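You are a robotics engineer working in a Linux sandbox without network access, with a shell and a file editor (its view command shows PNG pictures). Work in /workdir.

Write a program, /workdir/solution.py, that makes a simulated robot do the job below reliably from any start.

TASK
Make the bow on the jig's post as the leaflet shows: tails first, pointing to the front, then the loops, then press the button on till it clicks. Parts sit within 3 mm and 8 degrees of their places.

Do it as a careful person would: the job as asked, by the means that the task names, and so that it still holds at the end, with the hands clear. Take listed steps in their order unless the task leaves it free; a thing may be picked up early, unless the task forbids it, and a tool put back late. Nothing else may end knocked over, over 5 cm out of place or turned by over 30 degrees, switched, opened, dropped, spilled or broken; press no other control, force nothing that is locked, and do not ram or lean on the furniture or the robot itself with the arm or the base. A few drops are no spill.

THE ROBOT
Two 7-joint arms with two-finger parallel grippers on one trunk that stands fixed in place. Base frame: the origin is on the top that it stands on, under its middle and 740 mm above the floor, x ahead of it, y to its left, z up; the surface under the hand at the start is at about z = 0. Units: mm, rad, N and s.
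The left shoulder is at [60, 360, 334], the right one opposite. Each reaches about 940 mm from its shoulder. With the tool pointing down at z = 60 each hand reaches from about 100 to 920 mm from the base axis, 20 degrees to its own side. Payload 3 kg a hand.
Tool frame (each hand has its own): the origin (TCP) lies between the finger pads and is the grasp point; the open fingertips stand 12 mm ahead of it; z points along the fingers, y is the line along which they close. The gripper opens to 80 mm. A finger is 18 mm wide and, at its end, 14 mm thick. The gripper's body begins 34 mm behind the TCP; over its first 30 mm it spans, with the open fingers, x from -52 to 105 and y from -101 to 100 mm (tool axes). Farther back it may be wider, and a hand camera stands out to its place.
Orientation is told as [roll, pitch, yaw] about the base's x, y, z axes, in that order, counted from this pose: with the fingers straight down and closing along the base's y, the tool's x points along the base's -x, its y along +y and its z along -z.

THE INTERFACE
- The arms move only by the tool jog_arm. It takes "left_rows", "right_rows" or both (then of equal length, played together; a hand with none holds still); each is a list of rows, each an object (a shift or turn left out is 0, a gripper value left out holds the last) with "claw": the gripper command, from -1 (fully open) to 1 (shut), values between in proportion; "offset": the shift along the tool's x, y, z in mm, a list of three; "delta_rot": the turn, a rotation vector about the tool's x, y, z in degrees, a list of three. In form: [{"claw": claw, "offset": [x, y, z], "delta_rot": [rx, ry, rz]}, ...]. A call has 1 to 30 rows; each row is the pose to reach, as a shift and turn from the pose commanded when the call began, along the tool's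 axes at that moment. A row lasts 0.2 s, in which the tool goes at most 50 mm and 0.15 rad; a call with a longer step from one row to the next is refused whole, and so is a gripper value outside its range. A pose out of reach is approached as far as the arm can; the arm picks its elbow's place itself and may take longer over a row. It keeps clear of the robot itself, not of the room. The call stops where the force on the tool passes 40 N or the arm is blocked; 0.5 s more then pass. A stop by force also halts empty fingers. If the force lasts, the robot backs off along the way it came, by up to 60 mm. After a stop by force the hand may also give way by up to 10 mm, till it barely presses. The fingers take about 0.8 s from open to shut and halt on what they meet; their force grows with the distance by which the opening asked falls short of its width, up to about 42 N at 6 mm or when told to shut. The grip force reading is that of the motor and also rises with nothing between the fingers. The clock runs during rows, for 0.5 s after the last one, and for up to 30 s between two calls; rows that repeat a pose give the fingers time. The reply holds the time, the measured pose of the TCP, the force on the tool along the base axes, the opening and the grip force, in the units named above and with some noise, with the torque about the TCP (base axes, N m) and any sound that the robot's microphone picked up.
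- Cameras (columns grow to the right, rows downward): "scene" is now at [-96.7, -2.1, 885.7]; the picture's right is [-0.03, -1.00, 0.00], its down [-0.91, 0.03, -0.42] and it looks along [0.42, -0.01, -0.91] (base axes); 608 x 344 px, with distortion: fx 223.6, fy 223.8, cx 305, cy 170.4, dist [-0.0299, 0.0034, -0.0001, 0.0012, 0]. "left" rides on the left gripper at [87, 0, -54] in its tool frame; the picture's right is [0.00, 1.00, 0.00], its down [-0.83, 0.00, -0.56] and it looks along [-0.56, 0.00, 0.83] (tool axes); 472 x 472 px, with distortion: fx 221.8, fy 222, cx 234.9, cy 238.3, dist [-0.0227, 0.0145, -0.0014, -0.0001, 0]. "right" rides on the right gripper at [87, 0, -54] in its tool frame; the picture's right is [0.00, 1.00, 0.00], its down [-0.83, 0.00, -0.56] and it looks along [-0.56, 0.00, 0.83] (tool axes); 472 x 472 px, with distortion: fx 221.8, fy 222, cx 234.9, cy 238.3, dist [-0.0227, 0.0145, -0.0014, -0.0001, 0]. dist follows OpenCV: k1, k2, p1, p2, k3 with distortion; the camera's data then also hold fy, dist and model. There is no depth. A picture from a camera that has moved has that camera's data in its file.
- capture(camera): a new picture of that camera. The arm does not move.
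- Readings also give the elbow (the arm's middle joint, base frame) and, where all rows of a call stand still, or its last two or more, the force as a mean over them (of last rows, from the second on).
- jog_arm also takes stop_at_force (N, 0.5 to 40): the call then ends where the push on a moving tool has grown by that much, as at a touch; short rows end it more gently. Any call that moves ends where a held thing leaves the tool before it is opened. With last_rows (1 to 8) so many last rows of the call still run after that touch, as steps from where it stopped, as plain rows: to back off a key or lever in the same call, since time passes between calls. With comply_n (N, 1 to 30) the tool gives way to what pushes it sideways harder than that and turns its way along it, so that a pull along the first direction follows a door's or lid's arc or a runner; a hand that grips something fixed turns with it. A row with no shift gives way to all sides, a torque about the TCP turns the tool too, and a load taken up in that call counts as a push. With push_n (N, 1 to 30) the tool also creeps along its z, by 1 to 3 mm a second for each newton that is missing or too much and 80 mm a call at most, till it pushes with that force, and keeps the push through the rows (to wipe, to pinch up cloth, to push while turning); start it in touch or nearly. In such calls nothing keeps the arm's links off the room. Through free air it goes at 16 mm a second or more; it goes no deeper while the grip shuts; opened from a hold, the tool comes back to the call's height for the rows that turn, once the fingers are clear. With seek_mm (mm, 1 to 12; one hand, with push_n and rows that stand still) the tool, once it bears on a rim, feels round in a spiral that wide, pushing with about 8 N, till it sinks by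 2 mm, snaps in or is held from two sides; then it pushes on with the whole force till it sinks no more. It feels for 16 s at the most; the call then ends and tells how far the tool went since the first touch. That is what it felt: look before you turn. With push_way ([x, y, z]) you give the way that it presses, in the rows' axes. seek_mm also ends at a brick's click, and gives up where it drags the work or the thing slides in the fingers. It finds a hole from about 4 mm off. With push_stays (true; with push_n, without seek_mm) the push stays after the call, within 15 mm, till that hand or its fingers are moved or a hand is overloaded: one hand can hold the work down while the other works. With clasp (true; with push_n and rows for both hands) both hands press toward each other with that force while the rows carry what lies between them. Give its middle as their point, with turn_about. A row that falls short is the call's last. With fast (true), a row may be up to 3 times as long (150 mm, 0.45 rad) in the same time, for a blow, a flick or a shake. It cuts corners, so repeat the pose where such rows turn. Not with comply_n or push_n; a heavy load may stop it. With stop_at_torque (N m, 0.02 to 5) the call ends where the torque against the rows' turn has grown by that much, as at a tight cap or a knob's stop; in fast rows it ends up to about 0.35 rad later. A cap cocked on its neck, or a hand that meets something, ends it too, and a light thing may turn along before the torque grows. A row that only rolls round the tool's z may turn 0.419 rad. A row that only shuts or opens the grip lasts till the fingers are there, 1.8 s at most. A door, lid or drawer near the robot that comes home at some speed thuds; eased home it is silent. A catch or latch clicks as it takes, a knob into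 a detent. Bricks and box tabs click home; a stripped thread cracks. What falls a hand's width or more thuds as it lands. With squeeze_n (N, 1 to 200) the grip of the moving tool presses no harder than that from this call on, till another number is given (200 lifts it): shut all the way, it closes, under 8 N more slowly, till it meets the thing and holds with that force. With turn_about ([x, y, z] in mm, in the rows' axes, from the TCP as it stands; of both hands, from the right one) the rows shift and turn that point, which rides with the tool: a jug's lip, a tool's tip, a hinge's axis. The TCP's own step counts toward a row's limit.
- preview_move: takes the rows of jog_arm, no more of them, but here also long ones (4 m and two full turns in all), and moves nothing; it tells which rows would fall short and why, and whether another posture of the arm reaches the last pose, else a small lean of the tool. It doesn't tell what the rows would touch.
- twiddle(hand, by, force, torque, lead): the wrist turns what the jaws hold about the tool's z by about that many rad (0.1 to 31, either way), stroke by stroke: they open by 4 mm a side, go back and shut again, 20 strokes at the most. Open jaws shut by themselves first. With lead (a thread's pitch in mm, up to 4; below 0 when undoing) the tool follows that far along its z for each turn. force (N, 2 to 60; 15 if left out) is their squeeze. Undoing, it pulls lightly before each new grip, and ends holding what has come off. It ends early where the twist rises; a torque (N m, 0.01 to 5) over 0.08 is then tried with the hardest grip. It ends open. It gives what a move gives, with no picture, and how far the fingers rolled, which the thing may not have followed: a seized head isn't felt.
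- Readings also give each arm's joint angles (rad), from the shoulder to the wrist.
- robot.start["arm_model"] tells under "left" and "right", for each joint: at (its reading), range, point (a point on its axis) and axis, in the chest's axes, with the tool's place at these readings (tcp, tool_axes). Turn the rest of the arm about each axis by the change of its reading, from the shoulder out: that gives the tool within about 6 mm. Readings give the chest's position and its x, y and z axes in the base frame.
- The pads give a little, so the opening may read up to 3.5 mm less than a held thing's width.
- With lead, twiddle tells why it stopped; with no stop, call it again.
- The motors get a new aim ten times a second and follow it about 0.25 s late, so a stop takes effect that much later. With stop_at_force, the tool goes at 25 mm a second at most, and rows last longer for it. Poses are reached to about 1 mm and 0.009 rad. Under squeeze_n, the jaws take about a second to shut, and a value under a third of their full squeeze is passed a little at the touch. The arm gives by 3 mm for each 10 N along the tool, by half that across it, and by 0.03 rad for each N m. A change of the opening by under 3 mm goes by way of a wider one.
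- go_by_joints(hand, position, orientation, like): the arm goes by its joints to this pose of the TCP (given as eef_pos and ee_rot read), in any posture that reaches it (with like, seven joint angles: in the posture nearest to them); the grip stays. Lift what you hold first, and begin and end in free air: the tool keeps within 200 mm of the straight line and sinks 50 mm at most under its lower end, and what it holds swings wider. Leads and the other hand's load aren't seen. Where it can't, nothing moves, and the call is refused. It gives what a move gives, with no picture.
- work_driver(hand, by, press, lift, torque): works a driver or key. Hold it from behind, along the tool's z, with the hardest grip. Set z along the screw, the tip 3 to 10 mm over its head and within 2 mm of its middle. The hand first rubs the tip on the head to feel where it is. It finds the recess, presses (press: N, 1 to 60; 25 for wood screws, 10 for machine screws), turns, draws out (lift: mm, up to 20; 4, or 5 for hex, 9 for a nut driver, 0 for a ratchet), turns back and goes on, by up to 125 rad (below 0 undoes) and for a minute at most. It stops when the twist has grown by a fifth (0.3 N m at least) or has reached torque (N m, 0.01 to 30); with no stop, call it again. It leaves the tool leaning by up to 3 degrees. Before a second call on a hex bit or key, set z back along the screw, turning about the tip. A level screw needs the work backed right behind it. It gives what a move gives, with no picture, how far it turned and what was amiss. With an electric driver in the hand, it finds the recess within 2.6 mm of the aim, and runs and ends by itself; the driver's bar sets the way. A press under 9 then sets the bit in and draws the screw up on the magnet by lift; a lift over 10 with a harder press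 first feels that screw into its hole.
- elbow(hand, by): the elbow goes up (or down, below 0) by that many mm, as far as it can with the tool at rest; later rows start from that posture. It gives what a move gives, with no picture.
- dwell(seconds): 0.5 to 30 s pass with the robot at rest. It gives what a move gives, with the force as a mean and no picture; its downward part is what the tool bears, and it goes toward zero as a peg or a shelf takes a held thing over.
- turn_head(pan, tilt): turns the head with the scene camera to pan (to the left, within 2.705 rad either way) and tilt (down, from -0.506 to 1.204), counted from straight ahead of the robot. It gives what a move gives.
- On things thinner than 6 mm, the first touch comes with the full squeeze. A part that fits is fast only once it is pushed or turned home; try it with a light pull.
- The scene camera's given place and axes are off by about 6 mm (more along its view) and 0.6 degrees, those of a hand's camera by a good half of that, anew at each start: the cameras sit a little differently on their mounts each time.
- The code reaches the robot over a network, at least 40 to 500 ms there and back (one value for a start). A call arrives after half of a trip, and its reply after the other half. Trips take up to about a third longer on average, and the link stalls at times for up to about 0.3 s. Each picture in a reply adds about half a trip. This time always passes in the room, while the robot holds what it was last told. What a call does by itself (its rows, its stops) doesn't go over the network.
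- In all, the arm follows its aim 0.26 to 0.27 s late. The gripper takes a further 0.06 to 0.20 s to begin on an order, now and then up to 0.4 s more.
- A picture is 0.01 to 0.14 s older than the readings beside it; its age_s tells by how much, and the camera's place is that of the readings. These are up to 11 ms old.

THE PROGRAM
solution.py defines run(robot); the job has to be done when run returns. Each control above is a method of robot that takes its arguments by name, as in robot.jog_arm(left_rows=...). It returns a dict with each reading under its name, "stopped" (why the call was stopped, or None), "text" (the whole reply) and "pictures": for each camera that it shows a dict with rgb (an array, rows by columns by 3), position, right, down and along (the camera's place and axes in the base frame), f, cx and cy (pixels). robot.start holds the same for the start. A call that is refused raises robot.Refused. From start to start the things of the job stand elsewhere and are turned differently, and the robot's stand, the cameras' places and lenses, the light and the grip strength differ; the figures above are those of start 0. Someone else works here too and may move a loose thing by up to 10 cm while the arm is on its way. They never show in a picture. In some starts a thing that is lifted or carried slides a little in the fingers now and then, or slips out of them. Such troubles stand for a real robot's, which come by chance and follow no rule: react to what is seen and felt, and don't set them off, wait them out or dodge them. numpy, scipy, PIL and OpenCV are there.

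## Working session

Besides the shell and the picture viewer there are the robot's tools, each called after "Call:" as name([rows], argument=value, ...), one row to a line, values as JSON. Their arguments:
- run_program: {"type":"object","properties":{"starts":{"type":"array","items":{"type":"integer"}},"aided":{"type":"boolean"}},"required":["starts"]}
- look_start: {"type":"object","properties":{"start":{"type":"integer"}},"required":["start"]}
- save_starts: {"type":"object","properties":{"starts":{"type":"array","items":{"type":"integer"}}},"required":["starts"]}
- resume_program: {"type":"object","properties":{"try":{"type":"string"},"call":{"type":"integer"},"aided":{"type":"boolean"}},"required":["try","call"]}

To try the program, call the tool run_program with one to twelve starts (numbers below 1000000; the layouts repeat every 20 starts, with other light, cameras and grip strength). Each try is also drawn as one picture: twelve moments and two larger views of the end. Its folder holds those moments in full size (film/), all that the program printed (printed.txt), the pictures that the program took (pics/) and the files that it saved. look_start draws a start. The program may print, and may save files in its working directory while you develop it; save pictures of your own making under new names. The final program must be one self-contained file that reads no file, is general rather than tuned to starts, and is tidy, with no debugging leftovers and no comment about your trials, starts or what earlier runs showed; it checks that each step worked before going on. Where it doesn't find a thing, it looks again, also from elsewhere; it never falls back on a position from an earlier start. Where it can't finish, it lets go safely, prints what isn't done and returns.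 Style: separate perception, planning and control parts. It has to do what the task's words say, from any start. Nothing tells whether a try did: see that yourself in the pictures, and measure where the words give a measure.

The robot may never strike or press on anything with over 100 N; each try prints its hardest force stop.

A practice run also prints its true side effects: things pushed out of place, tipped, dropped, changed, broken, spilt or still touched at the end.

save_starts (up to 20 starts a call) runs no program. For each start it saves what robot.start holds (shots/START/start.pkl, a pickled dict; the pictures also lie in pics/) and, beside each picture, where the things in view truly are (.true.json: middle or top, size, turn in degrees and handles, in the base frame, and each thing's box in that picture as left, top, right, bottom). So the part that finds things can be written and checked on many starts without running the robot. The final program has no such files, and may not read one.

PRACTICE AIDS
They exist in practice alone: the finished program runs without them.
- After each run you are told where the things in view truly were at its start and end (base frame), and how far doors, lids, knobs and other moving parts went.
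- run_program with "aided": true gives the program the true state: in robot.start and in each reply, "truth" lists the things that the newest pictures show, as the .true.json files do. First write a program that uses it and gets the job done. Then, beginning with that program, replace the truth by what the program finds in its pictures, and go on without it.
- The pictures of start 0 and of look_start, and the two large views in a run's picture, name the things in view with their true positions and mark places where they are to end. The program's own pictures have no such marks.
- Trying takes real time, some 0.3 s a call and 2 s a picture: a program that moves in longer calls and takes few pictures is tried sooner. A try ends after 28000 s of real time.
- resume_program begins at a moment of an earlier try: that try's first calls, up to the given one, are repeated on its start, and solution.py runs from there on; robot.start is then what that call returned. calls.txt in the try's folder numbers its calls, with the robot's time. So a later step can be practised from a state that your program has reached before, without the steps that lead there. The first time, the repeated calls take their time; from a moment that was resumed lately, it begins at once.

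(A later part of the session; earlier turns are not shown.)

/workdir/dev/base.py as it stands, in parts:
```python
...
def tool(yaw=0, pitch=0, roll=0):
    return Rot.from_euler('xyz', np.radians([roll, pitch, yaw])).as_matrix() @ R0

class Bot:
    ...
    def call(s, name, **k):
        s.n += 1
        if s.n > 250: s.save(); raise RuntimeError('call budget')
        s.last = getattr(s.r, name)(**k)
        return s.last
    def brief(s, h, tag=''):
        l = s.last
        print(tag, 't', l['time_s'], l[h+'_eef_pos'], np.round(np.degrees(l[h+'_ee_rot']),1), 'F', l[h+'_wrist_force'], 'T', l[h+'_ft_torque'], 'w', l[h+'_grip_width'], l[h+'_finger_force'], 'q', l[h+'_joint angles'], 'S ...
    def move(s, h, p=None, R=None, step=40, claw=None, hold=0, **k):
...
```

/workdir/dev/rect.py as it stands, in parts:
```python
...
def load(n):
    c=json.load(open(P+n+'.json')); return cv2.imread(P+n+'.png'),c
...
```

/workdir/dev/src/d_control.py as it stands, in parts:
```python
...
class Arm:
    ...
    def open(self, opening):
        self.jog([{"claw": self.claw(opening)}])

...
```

Call:
run_program(starts=[0,19], aided=true)

```text
start 0: the program ran to its end; ended at 143 s after 94 calls; force stops 0; side effects: bow candy loops is still touched; picture: runs/017_start0/film.png
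truly, at the start (base frame, mm): banded ribbon tails middle [434.0, 306.0, 6.0], turned -113.0 degrees; snowflake ribbon loops middle [196.0, 267.0, 15.0], turned -112.0 degrees; red striped ribbon loops middle [174.0, -207.0, 15.0], turned -62.0 degrees; dotted ribbon loops middle [303.0, -236.0, 15.0], turned -85.0 degrees; small lime ribbon loops middle [467.0, -249.0, 20.0], turned -118.0 degrees; red bow button middle [489.0, -362.0, 17.0], turned -75.0 degrees; bow leaflet middle [643.0, 34.0, 133.0], turned -89.0 degrees; green bow back middle [360.0, 20.0, 51.0], turned -90.0 degrees
truly, at the end (base frame, mm): banded ribbon tails middle [304.0, 20.0, 25.0], turned -90.0 degrees; snowflake ribbon loops middle [359.0, 20.0, 46.0], turned 120.0 degrees; red striped ribbon loops middle [219.0, -155.0, 70.0], turned -76.0 degrees; dotted ribbon loops middle [303.0, -236.0, 15.0], turned -85.0 degrees; small lime ribbon loops middle [467.0, -249.0, 20.0], turned -118.0 degrees; red bow button middle [489.0, -362.0, 17.0], turned -75.0 degrees; green bow back middle [360.0, 20.0, 51.0], turned -90.0 degrees
of the arm reaches 
   plan left twist -20 lean 40 anchor [0 0 2] post True goal [360.  20.  19.] 0 cost 14 cpu 0.6
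   down: 0.2 above [-0.2 -0.2  0.2] [-0.079, 0.545, 0.342, 2.295, -0.559, 1.066, -0.037]
   shut 20.9 [429.2 300.2   0. ] h -24.0 tilt 0 z [0.0, 12.0]
   over 20.9 [360.  20.  99.] h 0.0 tilt 0 z [99.0, 112.0] slid [-0.1  0.5  0.1] [0.161, 0.529, 0.611, 2.054, -0.009, 1.288, 0.461]
   on post: 0.3 above [360.  20.  19.] h 0.0 tilt 0 z [19.0, 32.0]
   released [360.  20.  19.] h 0.0 tilt 1 z [18.0, 31.0]
snowflake loops [196. 267.   0.] -112.0
   plan left twist 0 lean 45 anchor [74.  0.  2.] post False goal [236. 227.   0.] -142 cost 63 cpu 0.9
   down: -0.1 above [-0.5  0.1 -0.1] [0.456, 0.435, 0.695, 2.801, -0.983, 0.998, 0.216]
   shut 49.7 [196. 267.   0.] h -113.0 tilt 0 z [0.0, 30.0]
   over 49.7 [235. 226.  55.] h -141.0 tilt 0 z [55.0, 86.0] slid [-0.5 -0.6 -0.2] [0.73, 0.042, 0.658, 2.96, -0.96, 0.887, -0.154]
   put down 0.6999999999999957
      STOP stopped in row 1 (left hand): the arm was blocked (arm near the robot's body); the commanded pose is now the measured one
   released [237. 227.   0.] h -142.0 tilt 0 z [0.0, 30.0]
snowflake loops [237. 227.   0.] -142.0
   plan left twist 180 lean 30 anchor [0 0 2] post True goal [360.   20.   37.7] 120 cost 26 cpu 0.7
   down: 0.0 above [0.2 0.4 0. ] [0.312, 0.222, 0.197, 2.932, 1.152, 0.48, 0.024]
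   shut 22.4 [237. 227.   0.] h -142.0 tilt 0 z [0.0, 30.0]
   over 22.4 [360.  20.  98.] h 121.0 tilt 0 z [98.0, 128.0] slid [ 0.2  0.5 -0. ] [0.265, 0.442, 0.628, 2.145, -0.342, 1.194, 0.094]
   on post: 39.5 above [361.  19.  77.] h 120.0 tilt 0 z [77.0, 107.0]
   comply: 0.3 above [360.  20.  38.] h 120.0 tilt 0 z [38.0, 69.0]
   released [359.  20.  31.] h 120.0 tilt 1 z [30.0, 62.0]
striped loops [ 174. -207.    0.] -62.0
   plan right twist 170 lean 30 anchor [0 0 2] post True goal [360.  20.  43.] 240 cost 18 cpu 0.3
   down: -0.2 above [ 0.6 -0.2 -0.2] [-0.241, -0.922, 2.129, 2.93, 1.244, 0.799, -1.365]
   shut 21.8 [ 175. -207.    0.] h -62.0 tilt 1 z [0.0, 30.0]
   go failed right [ 219.3 -153.5   72. ] 94.19426151950735 29.965692685342056 wanted Pose(tcp=array([360.13788537,  20.91158523, 116.6       ]), yaw=np.float64(49.9452486026471), lean=np.float64(30.02298846485514)) [-0.351, -0.967, 1.815, 2.789, 0.934, 1.028, -1.204]
   over 21.8 [ 219. -155.   55.] h -76.0 tilt 0 z [55.0, 85.0] slid [0.4 0.9 0.7] [-0.351, -0.967, 1.815, 2.789, 0.934, 1.028, -1.204]
GAVE UP carry failed

start 19: the program ran to its end; ended at 231 s after 155 calls; force stops 0; side effects: none; picture: runs/017_start19/film.png
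truly, at the start (base frame, mm): banded ribbon tails middle [549.0, 411.0, 6.0], turned -139.0 degrees; snowflake ribbon loops middle [263.0, 423.0, 15.0], turned -127.0 degrees; red striped ribbon loops middle [163.0, -133.0, 15.0], turned -91.0 degrees; dotted ribbon loops middle [300.0, -212.0, 15.0], turned -124.0 degrees; small lime ribbon loops middle [458.0, -162.0, 20.0], turned -98.0 degrees; red bow button middle [416.0, -272.0, 17.0], turned -79.0 degrees; bow leaflet middle [621.0, -6.0, 133.0], turned -97.0 degrees; green bow back middle [360.0, 120.0, 51.0], turned -90.0 degrees
truly, at the end (base frame, mm): banded ribbon tails middle [305.0, 120.0, 25.0], turned -90.0 degrees; snowflake ribbon loops middle [360.0, 121.0, 46.0], turned 121.0 degrees; red striped ribbon loops middle [361.0, 120.0, 58.0], turned -118.0 degrees; dotted ribbon loops middle [360.0, 120.0, 70.0], turned -180.0 degrees; small lime ribbon loops middle [360.0, 120.0, 87.0], turned -90.0 degrees; red bow button middle [360.0, 120.0, 96.0], turned -80.0 degrees; green bow back middle [360.0, 120.0, 51.0], turned -90.0 degrees; bow leaflet middle [621.0, -6.0, 133.0], turned -97.0 degrees
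29, 1.246, 0.106]
   on post: 34.2 above [359. 122.  77.] h -120.0 tilt 1 z [77.0, 107.0]
   comply: -0.1 above [360. 120.  43.] h -120.0 tilt 0 z [43.0, 73.0]
   released [360. 120.  43.] h -118.0 tilt 1 z [43.0, 73.0]
dotted loops [ 300. -212.    0.] -124.0
   plan right twist 180 lean 25 anchor [0 0 2] post True goal [360. 120.  55.] 180 cost 6 cpu 1.3
   down: 1.2 above [2.  0.6 1.2] [0.377, 0.284, 0.178, 2.749, -0.431, 0.56, -0.009]
   shut 22.3 [ 301. -213.    0.] h -124.0 tilt 0 z [0.0, 30.0]
   over 22.3 [361. 120.  99.] h -180.0 tilt 0 z [99.0, 129.0] slid [-0.1  0.4  0.2] [0.59, 0.531, 0.349, 1.934, 0.197, 0.991, 0.777]
   on post: -0.3 above [360. 120.  55.] h -180.0 tilt 0 z [55.0, 85.0]
   released [360. 120.  55.] h -180.0 tilt 0 z [54.0, 86.0]
lime loops [ 458. -162.    0.] -98.0
   plan right twist 450 lean -15 anchor [ 0. 27.  3.] post False goal [ 418.4 -156.4    0. ] -98 cost 5 cpu 5.6
   down: -0.2 above [ 1.4 -0.4 -0.2] [0.806, 0.52, -0.412, 2.532, -0.525, -0.105, 1.131]
   pushed [ 438.7 -159.1   17.9] [ 420. -157.    0.] h -96.0 tilt 0 z [0.0, 40.0]
lime loops [ 420. -157.    0.] -96.0
   plan right twist 180 lean 18 anchor [0 0 2] post True goal [360.  120.   67.3] 270 cost 5 cpu 2.4
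   down: -0.8 above [ 1.1  0.7 -0.8] [0.274, 0.438, 0.243, 2.456, -0.717, 0.564, -0.291]
   shut 22.6 [ 421. -157.    0.] h -96.0 tilt 2 z [0.0, 41.0]
   over 22.6 [359. 119. 102.] h -91.0 tilt 2 z [101.0, 142.0] slid [ 0.4 -0.  -0.8] [0.593, 0.555, 0.499, 1.918, -0.468, 1.065, -0.201]
   on post: 0.3 above [360. 121.  68.] h -90.0 tilt 2 z [68.0, 109.0]
   released [359. 120.  67.] h -90.0 tilt 0 z [67.0, 107.0]
button [ 416. -272.    0.] -79.0
   plan right twist 0 lean 15 anchor [ 0  0 11] post True goal [360.  120.   79.5] 90 cost 1 cpu 0.3
   down: -0.1 above [-0.9 -0.4 -0.1] [0.098, 0.312, 0.101, 2.662, -0.913, 0.356, -0.489]
   shut 24.2 [ 415. -272.    0.] h -80.0 tilt 0 z [0.0, 33.0]
   over 24.2 [361.  123.   97.5] h -80.0 tilt 1 z [97.0, 131.0] slid [-1.   0.1 -0.6] [0.571, 0.525, 0.508, 1.951, -0.45, 1.005, -0.225]
   on post: 1.3 above [360.  120.   80.5] h -80.0 tilt 0 z [81.0, 114.0]
       ['heard: snap']
   press 7.0 [360.  121.   79.5] h -80.0 tilt 1 z [80.0, 113.0]
   released [360.  120.   79.5] h -80.0 tilt 0 z [80.0, 113.0]
DONE [('tail', 0.0, np.float64(0.0)), ('snow', 1.0, np.float64(0.0)), ('stri', 2.0, np.float64(0.0)), ('dott', 0.0, np.float64(0.0)), ('lime', 0.0, np.float64(0.0)), ('butt', -170.0, np.float64(0.0))] calls 155
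```

```bash
cd /workdir; cut -c1-260 runs/017_start0/printed.txt | head -24; echo; cut -c1-230 runs/017_start19/printed.txt | head -32
```

```text
tails [486. 284.   0.] -23.0
   plan left twist 190 lean 30 anchor [0 0 2] post False goal [485.5 284.1   0. ] -113 cost 25 cpu 2.7
   MOVED
tails [429. 300.   0.] -24.0
   plan left twist 0 lean 40 anchor [0 0 2] post True goal [360.  20.  19.] 0 cost 4 cpu 0.2
      preview: left hand would fall short: row 19, 20, 21, 22, 23, 24, 25, 26 (row 19: joint 5, 6 at its end (1 is at the shoulder); short by 6.0 mm and 1.501 rad; another posture of the arm reaches the last pose)
   plan left twist 0 lean 35 anchor [0 0 2] post True goal [360.  20.  19.] 0 cost 7 cpu 0.3
      preview: left hand would fall short: row 19, 20, 21, 22, 23, 24, 25, 26 (row 19: joint 5, 6 at its end (1 is at the shoulder); short by 6.0 mm and 1.431 rad; another posture of the arm reaches the last pose)
   plan left twist -10 lean 40 anchor [0 0 2] post True goal [360.  20.  19.] 0 cost 9 cpu 0.4
      preview: left hand would fall short: row 23, 24, 25, 26 (row 23: joint 5, 6 at its end (1 is at the shoulder); short by 6.0 mm and 1.449 rad; another posture of the arm reaches the last pose)
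   plan left twist 10 lean 40 anchor [0 0 2] post True goal [360.  20.  19.] 0 cost 10 cpu 0.4
      preview: left hand would fall short: row 15, 16, 17, 18, 19, 20, 21, 22, 23, 24, 25, 26 (row 15: joint 5, 6 at its end (1 is at the shoulder); short by 7.0 mm and 1.763 rad; another posture of the arm reaches 
   plan left twist -10 lean 35 anchor [0 0 2] post True goal [360.  20.  19.] 0 cost 12 cpu 0.5
      preview: left hand would fall short: row 23, 24, 25, 26 (row 23: joint 5, 6 at its end (1 is at the shoulder); short by 6.0 mm and 1.379 rad; another posture of the arm reaches the last pose)
   plan left twist 10 lean 35 anchor [0 0 2] post True goal [360.  20.  19.] 0 cost 12 cpu 0.6
      preview: left hand would fall short: row 15, 16, 17, 18, 19, 20, 21, 22, 23, 24, 25, 26 (row 15: joint 5, 6 at its end (1 is at the shoulder); short by 6.0 mm and 1.658 rad; another posture of the arm reaches 
   plan left twist -20 lean 40 anchor [0 0 2] post True goal [360.  20.  19.] 0 cost 14 cpu 0.6
   down: 0.2 above [-0.2 -0.2  0.2] [-0.079, 0.545, 0.342, 2.295, -0.559, 1.066, -0.037]
   shut 20.9 [429.2 300.2   0. ] h -24.0 tilt 0 z [0.0, 12.0]
   over 20.9 [360.  20.  99.] h 0.0 tilt 0 z [99.0, 112.0] slid [-0.1  0.5  0.1] [0.161, 0.529, 0.611, 2.054, -0.009, 1.288, 0.461]
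   on post: 0.3 above [360.  20.  19.] h 0.0 tilt 0 z [19.0, 32.0]
   released [360.  20.  19.] h 0.0 tilt 1 z [18.0, 31.0]
snowflake loops [196. 267.   0.] -112.0
   plan left twist 0 lean 45 anchor [74.  0.  2.] post False goal [236. 227.   0.] -142 cost 63 cpu 0.9

tails [586. 369.   0.] -49.0
   plan left twist 10 lean 35 anchor [0 0 2] post True goal [360. 120.  19.] 0 cost 12 cpu 0.2
   down: 0.5 above [-0.9 -0.2  0.5] [0.112, 0.737, -0.028, 1.834, -0.339, 1.124, -0.363]
   shut 21.8 [584.7 368.7   0. ] h -49.0 tilt 0 z [0.0, 12.0]
   over 21.8 [361. 117.  99.] h 0.0 tilt 1 z [98.0, 112.0] slid [-0.7 -0.1 -0.2] [0.321, 0.201, 0.202, 2.436, 0.398, 1.033, 0.408]
   on post: 0.2 above [361. 119.  19.] h -1.0 tilt 0 z [19.0, 31.0]
   released [361. 119.  19.] h -1.0 tilt 1 z [18.0, 31.0]
snowflake loops [263. 423.   0.] -127.0
   plan left twist 180 lean 30 anchor [0 0 2] post True goal [360.  120.   37.7] 120 cost 20 cpu 0.3
   down: -0.7 above [ 1.5 -0.8 -0.7] [-0.171, 0.236, -0.168, 2.899, 0.637, 0.553, -0.052]
   shut 22.2 [264. 422.   0.] h -127.0 tilt 0 z [0.0, 30.0]
   over 22.2 [362. 121.  99.] h 120.0 tilt 0 z [99.0, 130.0] slid [-0.1  0.   0.3] [0.422, 0.201, 0.302, 2.421, -0.239, 1.038, -0.143]
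   on post: 1.8 above [359. 119.  39.] h 120.0 tilt 0 z [39.0, 70.0]
   released [359. 120.  31.] h 120.0 tilt 1 z [30.0, 62.0]
striped loops [ 163. -133.    0.] -91.0
   plan right twist 180 lean 25 anchor [0 0 2] post True goal [360. 120.  43.] 240 cost 3 cpu 0.8
   down: 1.0 above [1.1 1.5 1. ] [0.705, 0.265, 0.387, 2.836, -0.569, 0.531, 0.105]
   shut 22.3 [ 164. -133.    0.] h -91.0 tilt 0 z [0.0, 30.0]
   over 22.3 [361. 119. 100.] h -119.0 tilt 0 z [100.0, 130.0] slid [-0.1 -0.1 -0.1] [0.686, 0.618, 0.375, 1.761, -0.229, 1.246, 0.106]
   on post: 34.2 above [359. 122.  77.] h -120.0 tilt 1 z [77.0, 107.0]
   comply: -0.1 above [360. 120.  43.] h -120.0 tilt 0 z [43.0, 73.0]
   released [360. 120.  43.] h -118.0 tilt 1 z [43.0, 73.0]
dotted loops [ 300. -212.    0.] -124.0
   plan right twist 180 lean 25 anchor [0 0 2] post True goal [360. 120.  55.] 180 cost 6 cpu 1.3
   down: 1.2 above [2.  0.6 1.2] [0.377, 0.284, 0.178, 2.749, -0.431, 0.56, -0.009]
   shut 22.3 [ 301. -213.    0.] h -124.0 tilt 0 z [0.0, 30.0]
   over 22.3 [361. 120.  99.] h -180.0 tilt 0 z [99.0, 129.0] slid [-0.1  0.4  0.2] [0.59, 0.531, 0.349, 1.934, 0.197, 0.991, 0.777]
   on post: -0.3 above [360. 120.  55.] h -180.0 tilt 0 z [55.0, 85.0]
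   released [360. 120.  55.] h -180.0 tilt 0 z [54.0, 86.0]
lime loops [ 458. -162.    0.] -98.0
   plan right twist 450 lean -15 anchor [ 0. 27.  3.] post False goal [ 418.4 -156.4    0. ] -98 cost 5 cpu 5.6
   down: -0.2 above [ 1.4 -0.4 -0.2] [0.806, 0.52, -0.412, 2.532, -0.525, -0.105, 1.131]
```

```bash
cd /workdir; python - <<'EOF'
import pickle
L=pickle.load(open('runs/017_start0/log.pkl','rb'))
print(L[-1]['read']['text'])
print(L[0]['read']['arm_model'])
EOF
tail -5 runs/017_start0/calls.txt
```

```text
time_s: 143.1
left_eef_pos: [435.8, 420.4, 340.1]
left_ee_rot: [0.0, 0.004, 0.162]
left_wrist_force: [-0.4, 0.0, 0.0]
left_ft_torque: [0.01, -0.01, 0.02]
left_grip_width: 79.8
left_finger_force: 0.1
left_joint angles: [-0.337, -0.529, 0.162, 2.566, 0.093, 1.107, -0.077]
left_elbow: [-19.3, 317.9, 646.8]
right_eef_pos: [219.3, -153.5, 72.0]
right_ee_rot: [0.002, 0.523, 1.644]
right_wrist_force: [0.6, -0.7, 0.1]
right_ft_torque: [0.03, 0.02, 0.01]
right_grip_width: 21.8
right_finger_force: 25.1
right_joint angles: [-0.351, -0.967, 1.815, 2.789, 0.934, 1.028, -1.204]
right_elbow: [-166.7, -190.8, 497.3]
right hand out of reach, approached as far as the arm can: row 3 (row 3: the arm would meet the robot's body; short by 35.0 mm and 0.122 rad)
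right joints allow a turn about the tool's z of: [0.0, -3.316]
chest position: [-0.0, 0.1, 333.9]
chest axes: [[1.0, 0.0, 0.0], [0.0, 1.0, 0.0], [0.0, 0.0, 1.0]]
head pan, tilt: [-0.033, 1.133]
stops so far: 1
{'left': {'at': [0.34418, -0.02164, 0.11484, 2.1855, 0.00297, 0.97738, 0.45745], 'range': [[-2.86234, 2.86234], [-1.72788, 1.72788], [-2.86234, 2.86234], [0.10472, 3.03687], [-2.86234, 2.86234], [-0.57596, 3.12414], [-3.64774, 2.07694]], 'point': [[60.0, 360.0, 0.0], [60.0, 360.0, 0.0], [53.6, 362.3, 316.0], [127.5, 325.8, 317.7], [454.4, 164.6, 171.4], [454.4, 164.6, 171.4], [533.4, 125.7, 64.4]], 'axis': [[0.0, 0.0, -1.0], [0.3374, 0.9413, 0.0], [0.0203, -0.0073, -0.9998], [0.4431, 0.8965, 0.0025], [-0.7439, 0.3661, 0.5591], [0.4416, 0.8972, 0.0], [-0.0001, 0.0, 1.0]], 'slides': [False, False, False, False, False, False, False], 'tcp': [533.4, 125.7, -35.6], 'tool_axes': [[-1.0, 0.0, -0.0001], [0.0, 1.0, 0.0], [0.0001, 0.0, -1.0]]}, 'right': {'at': [0.15813, -0.15359, 0.08133, 2.43247, 0.01641, 0.86237, 0.22777], 'range': [[-2.86234, 2.86234], [-1.72788, 1.72788], [-2.86234, 2.86234], [0.10472, 3.03687], [-2.86234, 2.86234], [-0.57596, 3.12414], [-3.64774, 2.07694]], 'point': [[60.0, -360.0, 0.0], [60.0, -360.0, 0.0], [12.2, -367.6, 312.3], [91.4, -348.2, 324.9], [427.5, -268.9, 137.6], [427.5, -268.9, 137.6], [513.2, -249.0, 30.6]], 'axis': [[0.0, 0.0, 1.0], [-0.1575, 0.9875, 0.0], [-0.1511, -0.0241, 0.9882], [-0.2362, 0.9716, -0.0124], [0.7397, 0.1715, -0.6507], [-0.2258, 0.9742, 0.0001], [-0.0001, 0.0001, -1.0]], 'slides': [False, False, False, False, False, False, False], 'tcp': [513.2, -249.0, -69.4], 'tool_axes': [[-1.0, 0.0001, 0.0001], [0.0001, 1.0, 0.0001], [-0.0001, 0.0001, -1.0]]}}
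90 140.2 s jog_arm
91 140.4 s capture
92 141.8 s jog_arm
93 143.1 s jog_arm
94 143.2 s capture
```

View /workdir/runs/017_start0/film.png

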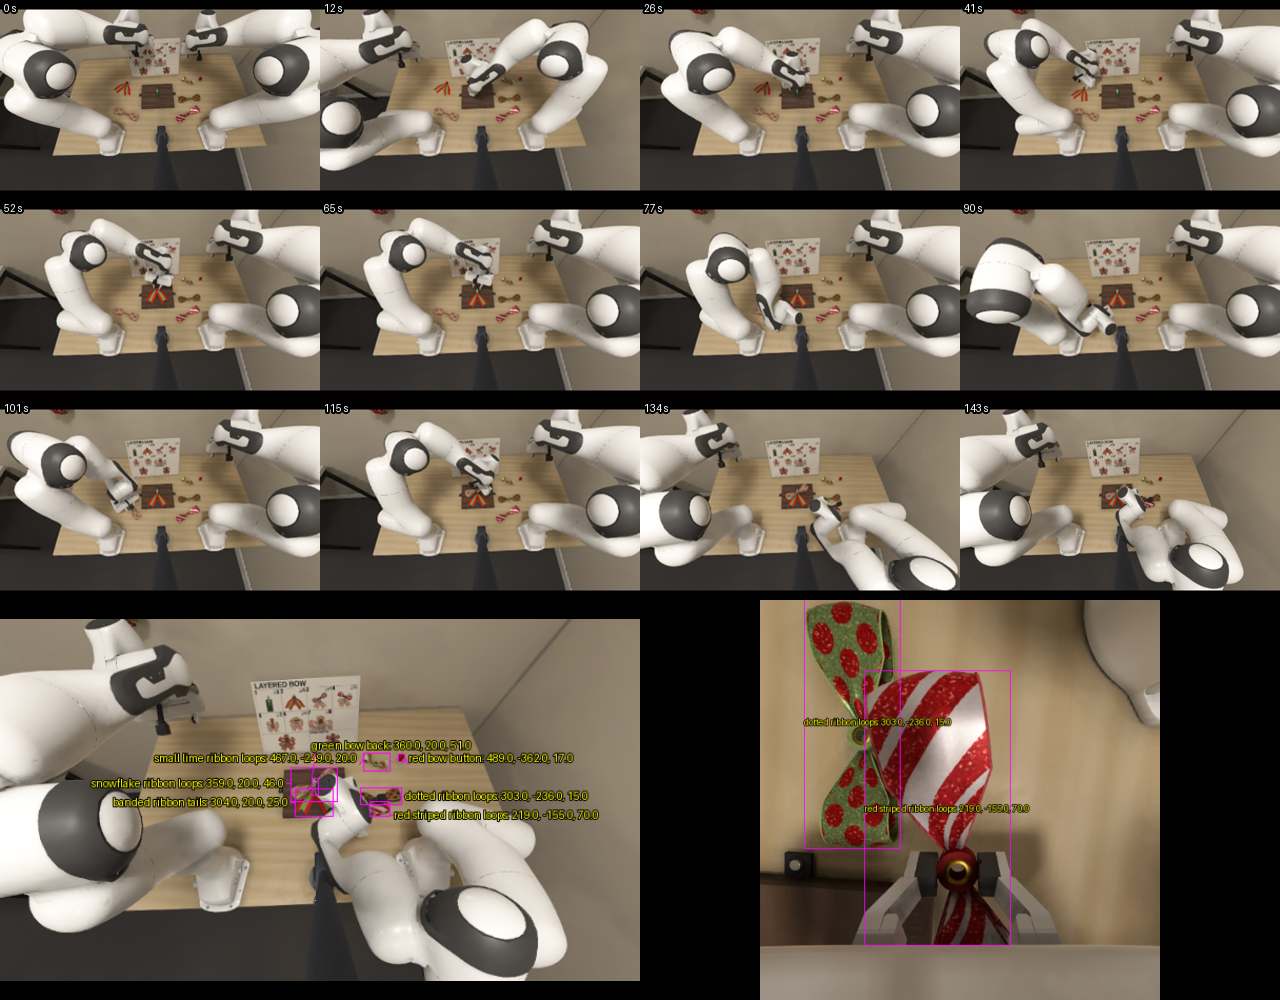

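```bash
cd /workdir/dev; cat > e13.py <<'EOF'
def tilt(yaw,th): return Rot.from_euler('z',yaw,degrees=True).as_matrix()@tool(0,th)
def run(robot):
    b = Bot(robot); h='right'
    def el(by):
        try:
            r=b.call('elbow',hand=h,by=by); b.brief(h,'elbow'); print(r[h+'_elbow'], r['text'].split('head pan')[1][20:200], [l for l in r['text'].splitlines() if 'elbow' in l and '_' not in l])
        except robot.Refused as e: print('refused',e)
    el(300); el(300)
    b.move(h,[280,-100,130],tilt(75,30)); b.brief(h); el(300)
    b.move(h,[360,20,130],tilt(50,30)); b.brief(h); el(300)
    b.move(h,[420,-330,340],tool(0)); b.brief(h); el(300)
    b.move(h,[420,-330,400],tool(0))
    try:
        r=b.call('go_by_joints',hand=h,position=[420,-330,400],orientation=[0,0,0],like=[0.08,-0.4,0,2.4,0,1.1,0.08]); b.brief(h,'gbj'); print(r['text'].split('head pan')[1])
    except robot.Refused as e: print('refused',e)
EOF
cat base.py e13.py > ../solution.py
```

```text
(no output)
```

Call:
resume_program(try="017_start0", call=93, aided=true)

```text
start 0: the program ran to its end; ended at 156 s after 10 calls; force stops 0; side effects: bow candy loops is still touched; picture: runs/018_start0/film.png
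truly, at the start (base frame, mm): banded ribbon tails middle [434.0, 306.0, 6.0], turned -113.0 degrees; snowflake ribbon loops middle [196.0, 267.0, 15.0], turned -112.0 degrees; red striped ribbon loops middle [174.0, -207.0, 15.0], turned -62.0 degrees; dotted ribbon loops middle [303.0, -236.0, 15.0], turned -85.0 degrees; small lime ribbon loops middle [467.0, -249.0, 20.0], turned -118.0 degrees; red bow button middle [489.0, -362.0, 17.0], turned -75.0 degrees; bow leaflet middle [643.0, 34.0, 133.0], turned -89.0 degrees; green bow back middle [360.0, 20.0, 51.0], turned -90.0 degrees
truly, at the end (base frame, mm): banded ribbon tails middle [304.0, 20.0, 25.0], turned -91.0 degrees; snowflake ribbon loops middle [373.0, 46.0, 33.0], turned 130.0 degrees; red striped ribbon loops middle [419.0, -330.0, 397.0], turned -168.0 degrees; dotted ribbon loops middle [303.0, -236.0, 15.0], turned -85.0 degrees; small lime ribbon loops middle [467.0, -249.0, 20.0], turned -118.0 degrees; red bow button middle [489.0, -362.0, 17.0], turned -75.0 degrees
elbow t 144.9 [242.5, -124.4, 72.1] [ 0.1 30.  87. ] F [0.3, 0.7, 0.6] T [-0.01, 0.03, 0.01] w 22.0 24.8 q [-1.377, -0.166, 2.428, 2.726, -0.183, 0.768, -0.325]   {}
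[91.4, -234.8, 635.5] 33]
stops so far: 2 []
elbow t 145.8 [242.4, -124.5, 71.9] [ 0.1 30.  86.9] F [0.1, 0.8, -0.3] T [0.01, 0.0, -0.01] w 22.0 24.8 q [-1.375, -0.166, 2.426, 2.726, -0.182, 0.768, -0.325]   {}
[91.4, -234.8, 635.5] 33]
stops so far: 2 []
 t 146.9 [279.3, -99.0, 131.2] [-0.1 30.  75. ] F [0.2, -0.3, 0.2] T [-0.06, 0.0, 0.04] w 22.0 24.7 q [-1.375, -0.07, 2.334, 2.574, -0.152, 1.018, -0.251]   {}
elbow t 147.8 [279.3, -99.0, 131.2] [ 0.  29.9 75. ] F [-0.2, 0.8, -0.3] T [0.02, -0.02, 0.02] w 22.0 24.4 q [-1.375, -0.07, 2.334, 2.574, -0.15, 1.016, -0.251]   {}
[102.6, -269.2, 644.7] 33]
stops so far: 2 []
 t 149.2 [360.0, 18.6, 129.1] [ 0.2 30.  50. ] F [-0.2, -0.5, -0.4] T [-0.02, -0.02, -0.01] w 22.0 24.2 q [-1.585, -0.515, 2.442, 2.028, 0.321, 1.272, -0.222]   {}
elbow t 150.3 [360.1, 18.1, 129.9] [ 0.1 29.9 50.1] F [-0.2, 0.1, 0.6] T [-0.02, 0.0, 0.01] w 22.0 24.5 q [-1.689, -0.473, 2.555, 2.033, 0.257, 1.253, -0.175]   {}
[129.8, -162.4, 583.6] 33]
stops so far: 2 []
 t 153.9 [420.4, -327.8, 340.3] [-0.2  0.1 -0.2] F [-0.6, 0.0, -0.4] T [-0.01, 0.0, 0.0] w 22.0 25.1 q [-2.176, 0.824, 2.386, 2.581, -0.555, 1.278, 0.578]   {}
elbow t 155.3 [420.3, -327.5, 340.2] [-0.1  0.1 -0.2] F [-0.4, -0.2, -0.1] T [-0.01, 0.0, 0.0] w 22.0 24.4 q [-2.548, 0.656, 2.69, 2.608, -0.297, 1.159, 0.351]   {}
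[-29.6, -462.6, 630.6] 33]
stops so far: 2 []
refused it found no way there; nothing moved
```

```bash
cd /workdir/dev; cat > e14.py <<'EOF'
def tilt(yaw,th): return Rot.from_euler('z',yaw,degrees=True).as_matrix()@tool(0,th)
def run(robot):
    b = Bot(robot); h='right'
    def el(by):
        r=b.call('elbow',hand=h,by=by); b.brief(h,'elbow')
    b.brief(h)
    b.move(h,[600,-440,340],tool(-8)); b.brief(h); el(300)
    try:
        r=b.call('go_by_joints',hand=h,position=[600,-440,340],orientation=[0,0,-.14],like=[-0.14,0,0,2.1,0,1.05,0.0]); b.brief(h,'gbj'); print(r['text'].split('head pan')[1])
    except robot.Refused as e: print('refused',e)
    b.move(h,[420,-330,340],tool(0)); b.brief(h); el(300)
EOF
cat base.py e14.py > ../solution.py; tail -12 ../runs/018_start0/calls.txt
```

```text
91 139.8 s capture
92 141.2 s jog_arm
93 142.7 s jog_arm
94 144.9 s elbow
95 145.8 s elbow
96 146.9 s jog_arm
97 147.8 s elbow
98 149.2 s jog_arm
99 150.3 s elbow
100 153.9 s jog_arm
101 155.3 s elbow
102 156.3 s jog_arm
```

Call:
resume_program(try="018_start0", call=101, aided=true)

```text
start 0: the program ran to its end; ended at 166 s after 5 calls; force stops 0; side effects: bow candy loops is still touched; picture: runs/019_start0/film.png
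truly, at the start (base frame, mm): banded ribbon tails middle [434.0, 306.0, 6.0], turned -113.0 degrees; snowflake ribbon loops middle [196.0, 267.0, 15.0], turned -112.0 degrees; red striped ribbon loops middle [174.0, -207.0, 15.0], turned -62.0 degrees; dotted ribbon loops middle [303.0, -236.0, 15.0], turned -85.0 degrees; small lime ribbon loops middle [467.0, -249.0, 20.0], turned -118.0 degrees; red bow button middle [489.0, -362.0, 17.0], turned -75.0 degrees; bow leaflet middle [643.0, 34.0, 133.0], turned -89.0 degrees; green bow back middle [360.0, 20.0, 51.0], turned -90.0 degrees
truly, at the end (base frame, mm): banded ribbon tails middle [304.0, 20.0, 25.0], turned -91.0 degrees; snowflake ribbon loops middle [373.0, 46.0, 33.0], turned 130.0 degrees; red striped ribbon loops middle [419.0, -330.0, 337.0], turned -168.0 degrees; dotted ribbon loops middle [303.0, -236.0, 15.0], turned -85.0 degrees; small lime ribbon loops middle [467.0, -249.0, 20.0], turned -118.0 degrees; red bow button middle [489.0, -362.0, 17.0], turned -75.0 degrees
 t 155.2 [419.9, -327.7, 340.3] [-0.2 -0.2 -0.3] F [-0.4, -1.0, 0.4] T [-0.03, -0.03, 0.0] w 22.0 25.3 q [-2.562, 0.656, 2.702, 2.611, -0.293, 1.154, 0.347]   {}
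 t 157.0 [600.4, -439.4, 339.4] [ 0.2  0.2 -7.7] F [0.5, 0.1, 1.2] T [0.0, 0.05, 0.01] w 22.0 24.4 q [-2.154, 0.017, 2.012, 2.058, -0.014, 1.096, -0.002]   {}
elbow t 158.0 [600.6, -438.9, 339.4] [ 0.2  0.2 -7.6] F [-0.5, -0.7, 0.0] T [-0.01, -0.03, -0.02] w 22.0 24.8 q [-2.154, 0.016, 2.012, 2.058, -0.012, 1.096, -0.002]   {}
gbj t 162.9 [600.4, -440.5, 340.0] [ 0.1  0.2 -8.2] F [0.2, -0.1, 0.5] T [0.0, -0.03, 0.02] w 22.0 24.4 q [-2.74, 0.009, 2.594, 2.058, -0.003, 1.096, -0.003]   {}
, tilt: [-0.033, 1.133]
stops so far: 2
 t 164.8 [418.8, -329.8, 339.6] [-0.1 -0.2  0.3] F [0.2, -0.3, -0.1] T [-0.01, 0.01, 0.0] w 22.0 24.8 q [-2.29, 0.771, 2.468, 2.601, -0.483, 1.229, 0.499]   {}
elbow t 166.1 [419.1, -329.8, 339.7] [-0.1 -0.2  0.3] F [-0.6, -1.0, 0.0] T [0.03, -0.01, -0.01] w 22.0 24.3 q [-2.604, 0.651, 2.731, 2.616, -0.271, 1.147, 0.312]   {}
```

```bash
cd /workdir; ls; ls dev dev/src runs; cat dev/src/a_model.py
```

```text
dev
lst.py
pics
runs
shots
solution.py
start0
dev:
ba.py
base.py
e1.py
e10.py
e11.py
e12.py
e13.py
e14.py
e2.py
e3.py
e4.py
e5.py
e6.py
e7.py
e8.py
e9.py
m1.py
mont.py
mount0.pkl
plantest.py
pr.sh
rect.py
src
vis.py

dev/src:
a_model.py
c_plan.py
d_control.py
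e_task0.py

runs:
002_start1
003_start0
004_start0
005_start0
006_start0
007_start0
008_start0
009_start0
010_start0
011_start0
012_start0
013_start0
014_start0
015_start0
016_start0
017_start0
017_start19
018_start0
019_start0
"""Make the layered bow: stack its ribbon parts on the jig's post and press the button on.

The file has five parts: models of the things and the hand, perception, planning, control,
and the task that ties them together. Lengths are in mm and angles in degrees; a heading is
counted from the base's x towards its y.
"""
import itertools
import math
from dataclasses import dataclass, replace
from functools import lru_cache

import cv2
import numpy as np
from scipy.optimize import least_squares, minimize
from scipy.spatial.transform import Rotation

# ======================================================================================
# Models
# ======================================================================================

SIDES = {"left": 1, "right": -1}
SHOULDERS = {"left": np.array([60.0, 360.0, 334.0]), "right": np.array([60.0, -360.0, 334.0])}
FINGERS_DOWN = np.diag([-1.0, 1.0, -1.0])

HUB_RADIUS, HUB_HEIGHT = 11.0, 12.0
POST_RADIUS, POST_SHOULDER, POST_TOP = 4.0, 77.0, 91.0


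def wrap(angle, period=360.0):
    """The equivalent angle nearest to zero."""
    return (angle + period / 2) % period - period / 2


def heading_of(vector):
    return math.degrees(math.atan2(vector[1], vector[0]))


def about_z(angle):
    c, s = math.cos(math.radians(angle)), math.sin(math.radians(angle))
    return np.array([[c, -s, 0.0], [s, c, 0.0], [0.0, 0.0, 1.0]])


def about_y(angle):
    c, s = math.cos(math.radians(angle)), math.sin(math.radians(angle))
    return np.array([[c, 0.0, s], [0.0, 1.0, 0.0], [-s, 0.0, c]])


def at_height(point, z):
    return np.array([point[0], point[1], z], float)


def grid(*axes):
    """All combinations of the given coordinates, one to a row."""
    return np.stack(np.meshgrid(*axes, indexing="ij"), -1).reshape(-1, len(axes)).astype(float)


def span(low, high, step):
    """Evenly spread values from low to high, at most a step apart."""
    return np.linspace(low, high, max(2, math.ceil(abs(high - low) / step) + 1))


def flat_distance(points, centre):
    return np.hypot(points[..., 0] - centre[0], points[..., 1] - centre[1])


@dataclass(frozen=True)
class Kind:
    """One part of the kit: its shape, and its place in the bow as the leaflet shows it."""

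    name: str
    heading: float      # in the finished bow
    seat: float         # height of its underside in the finished bow
    bands: tuple        # directions in which ribbon leaves the hub, from the part's heading
    reach: float        # length of a band from the hub's axis
    half_width: float
    knee: float         # distance at which a band has its full width
    crest: float        # distance at which a band has its full height
    height: float

    @property
    def period(self):
        """The turn after which the part looks the same."""
        return 180.0 if self.bands == (0, 180) else 360.0

    def band_half_width(self, along):
        return np.interp(along, [HUB_RADIUS, self.knee], [4.5, self.half_width])

    def band_top(self, along):
        return np.interp(along, [HUB_RADIUS, self.crest], [7.0, self.height])


TAILS = Kind("tails", 0, 19, (152, 208), 125, 25, 60, 40, 8)
SNOWFLAKE = Kind("snowflake loops", -60, 31, (0, 180), 100, 25, 56, 76, 30)
STRIPED = Kind("striped loops", 60, 43, (0, 180), 100, 25, 56, 76, 30)
DOTTED = Kind("dotted loops", 0, 55, (0, 180), 90, 25, 50, 68, 30)
LIME = Kind("lime loops", 90, 67, (0, 180), 55, 19, 31, 39, 40)
BUTTON = Kind("button", 90, 79.5, (), 12.5, 12.5, 12.5, 12.5, 33)
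RECIPE = (TAILS, SNOWFLAKE, STRIPED, DOTTED, LIME, BUTTON)


@dataclass(frozen=True, eq=False)
class Part:
    """An upright part; base is the middle of its hub's underside."""

    kind: Kind
    base: np.ndarray
    heading: float

    def to_world(self, local):
        return local @ about_z(self.heading).T + self.base

    def bands_top(self, points, margin):
        """Height of the ribbon under each point, the ribbon being widened by the margin."""
        kind, top = self.kind, np.full(points.shape[:-1], -np.inf)
        for band in kind.bands:
            local = (points - self.base) @ about_z(self.heading + band)
            along, across = local[..., 0], np.abs(local[..., 1])
            inside = ((along > HUB_RADIUS - 1) & (along < kind.reach + margin)
                      & (across < kind.band_half_width(along) + 1.1 * margin))
            top = np.where(inside, self.base[2] + kind.band_top(along + margin), top)
        return top

    def top(self, points, margin):
        hub_top = self.base[2] + (HUB_HEIGHT if self.kind.bands else self.kind.height)
        on_hub = flat_distance(points, self.base) < HUB_RADIUS + 1.5 + margin
        return np.maximum(self.bands_top(points, margin), np.where(on_hub, hub_top, -np.inf))

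    def underside(self):
        points = [grid([-9, 0, 9], [-9, 0, 9], [0])]
        for band in self.kind.bands:
            strip = grid(span(20, self.kind.reach, 10), span(-1, 1, 0.4), [0])
            strip[:, 1] *= self.kind.band_half_width(strip[:, 0])
            points.append(strip @ about_z(band).T)
        return self.to_world(np.vstack(points))


@dataclass(frozen=True, eq=False)
class Column:
    """An upright cylinder: the post, an arm's base or the head's mast."""

    centre: np.ndarray
    radius: float
    height: float

    def top(self, points, margin):
        inside = flat_distance(points, self.centre) < self.radius + margin
        return np.where(inside, self.height, -np.inf)


@dataclass(frozen=True, eq=False)
class Board:
    """The jig's board; the post stands a little behind its middle."""

    centre: np.ndarray
    heading: float
    HALF_DEPTH, HALF_WIDTH, HEIGHT, TAB, POST_OFFSET = 100.0, 120.0, 18.0, 20.0, 25.0

    def to_world(self, local):
        return local @ about_z(self.heading).T + self.centre

    def top(self, points, margin):
        local = np.abs((points - self.centre) @ about_z(self.heading))
        half_width = self.HALF_WIDTH + np.where(local[..., 0] < 15 + margin, self.TAB, 0)
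        inside = (local[..., 0] < self.HALF_DEPTH + margin) & (local[..., 1] < half_width + margin)
        return np.where(inside, self.HEIGHT, -np.inf)


@dataclass(frozen=True, eq=False)
class Leaflet:
    """The leaflet leans back from its foot, towards its heading."""

    foot: np.ndarray
    heading: float
    HALF_WIDTH, HEIGHT, DEPTH, RISE = 210.0, 265.0, 195.0, math.tan(math.radians(60))

    def to_world(self, local):
        return local @ about_z(self.heading).T + self.foot

    def top(self, points, margin):
        local = (points - self.foot) @ about_z(self.heading)
        back = local[..., 0] + margin
        inside = ((back > 0) & (back < self.DEPTH + 2 * margin)
                  & (np.abs(local[..., 1]) < self.HALF_WIDTH + margin))
        return np.where(inside, np.minimum(4 + back * self.RISE, self.HEIGHT), -np.inf)


@dataclass(frozen=True, eq=False)
class Pose:
    """A hand's pose. The hand's body leans towards the yaw, which is not wrapped."""

    tcp: np.ndarray
    yaw: float
    lean: float

    @staticmethod
    def putting(tool_point, place, yaw, lean):
        """The pose in which a point given in the tool's frame lies at that place."""
        return Pose(place - Pose(place, yaw, lean).axes @ tool_point, yaw, lean)

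    @property
    def axes(self):
        return about_z(self.yaw) @ about_y(self.lean) @ FINGERS_DOWN

    @property
    def wrist(self):
        return self.to_world(np.array([0.0, 0.0, -207.0]))

    def to_world(self, local):
        return local @ self.axes.T + self.tcp

    def to_tool(self, points):
        return (points - self.tcp) @ self.axes

    def shifted(self, x=0.0, y=0.0, z=0.0):
        return replace(self, tcp=self.tcp + (x, y, z))

    def towards(self, other, share):
        return Pose(self.tcp + share * (other.tcp - self.tcp),
                    self.yaw + share * (other.yaw - self.yaw),
                    self.lean + share * (other.lean - self.lean))


def hand_blocks(opening):
    """The hand as boxes in the tool's frame, each as its ranges of x, y and z."""
    blocks = [((-18, 18), (-96, 96), (-42, -34)), ((-22, 22), (-102, 102), (-62, -42)),
              ((-28, 28), (-102, 102), (-112, -62)), ((-52, -27), (-17, 17), (-83, -46)),
              ((82, 108), (-20, 20), (-84, -50)), ((100, 113), (-20, 20), (-78, -62)),
              ((30, 82), (-10, 10), (-98, -72)), ((-46, 46), (-88, 88), (-165, -112)),
              ((-52, 52), (-52, 52), (-265, -165))]
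    for side in (-1, 1):
        blocks += [((-9, 9), (side * opening / 2, side * (opening / 2 + 14)), (-6, 12)),
                   ((-10, 10), (side * (opening / 2 + 3), side * (opening / 2 + 21)), (-18, -6)),
                   ((-11, 11), (side * (opening / 2 + 10), side * (opening / 2 + 27)), (-34, -18))]
    return blocks


@lru_cache(maxsize=None)
def hand_points(opening, step):
    """Points on the hand's surface; they lie farther apart far from the fingers."""
    clouds = []
    for block in hand_blocks(opening):
        spacing = step * (0.6 if block[2][0] > -35 else 1 if block[2][1] > -60 else 2.5)
        cloud = grid(*(span(low, high, spacing) for low, high in block))
        clouds.append(cloud[((cloud == cloud.min(0)) | (cloud == cloud.max(0))).any(1)])
    return np.vstack(clouds)


class World:
    """What is known of the things on the table."""

    def __init__(self):
        self.board = self.leaflet = self.post = None
        self.loose = {}
        self.stacked = {}

    def seated(self, kind, heading=None, lift=0.0):
        """A part of that kind in its place on the post, or so much above it."""
        heading = kind.heading if heading is None else heading
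        return Part(kind, at_height(self.post.centre, kind.seat + lift), heading)

    def others(self, kind):
        parts = [*self.loose.values(), *self.stacked.values()]
        return [part for part in parts if part.kind is not kind]
```

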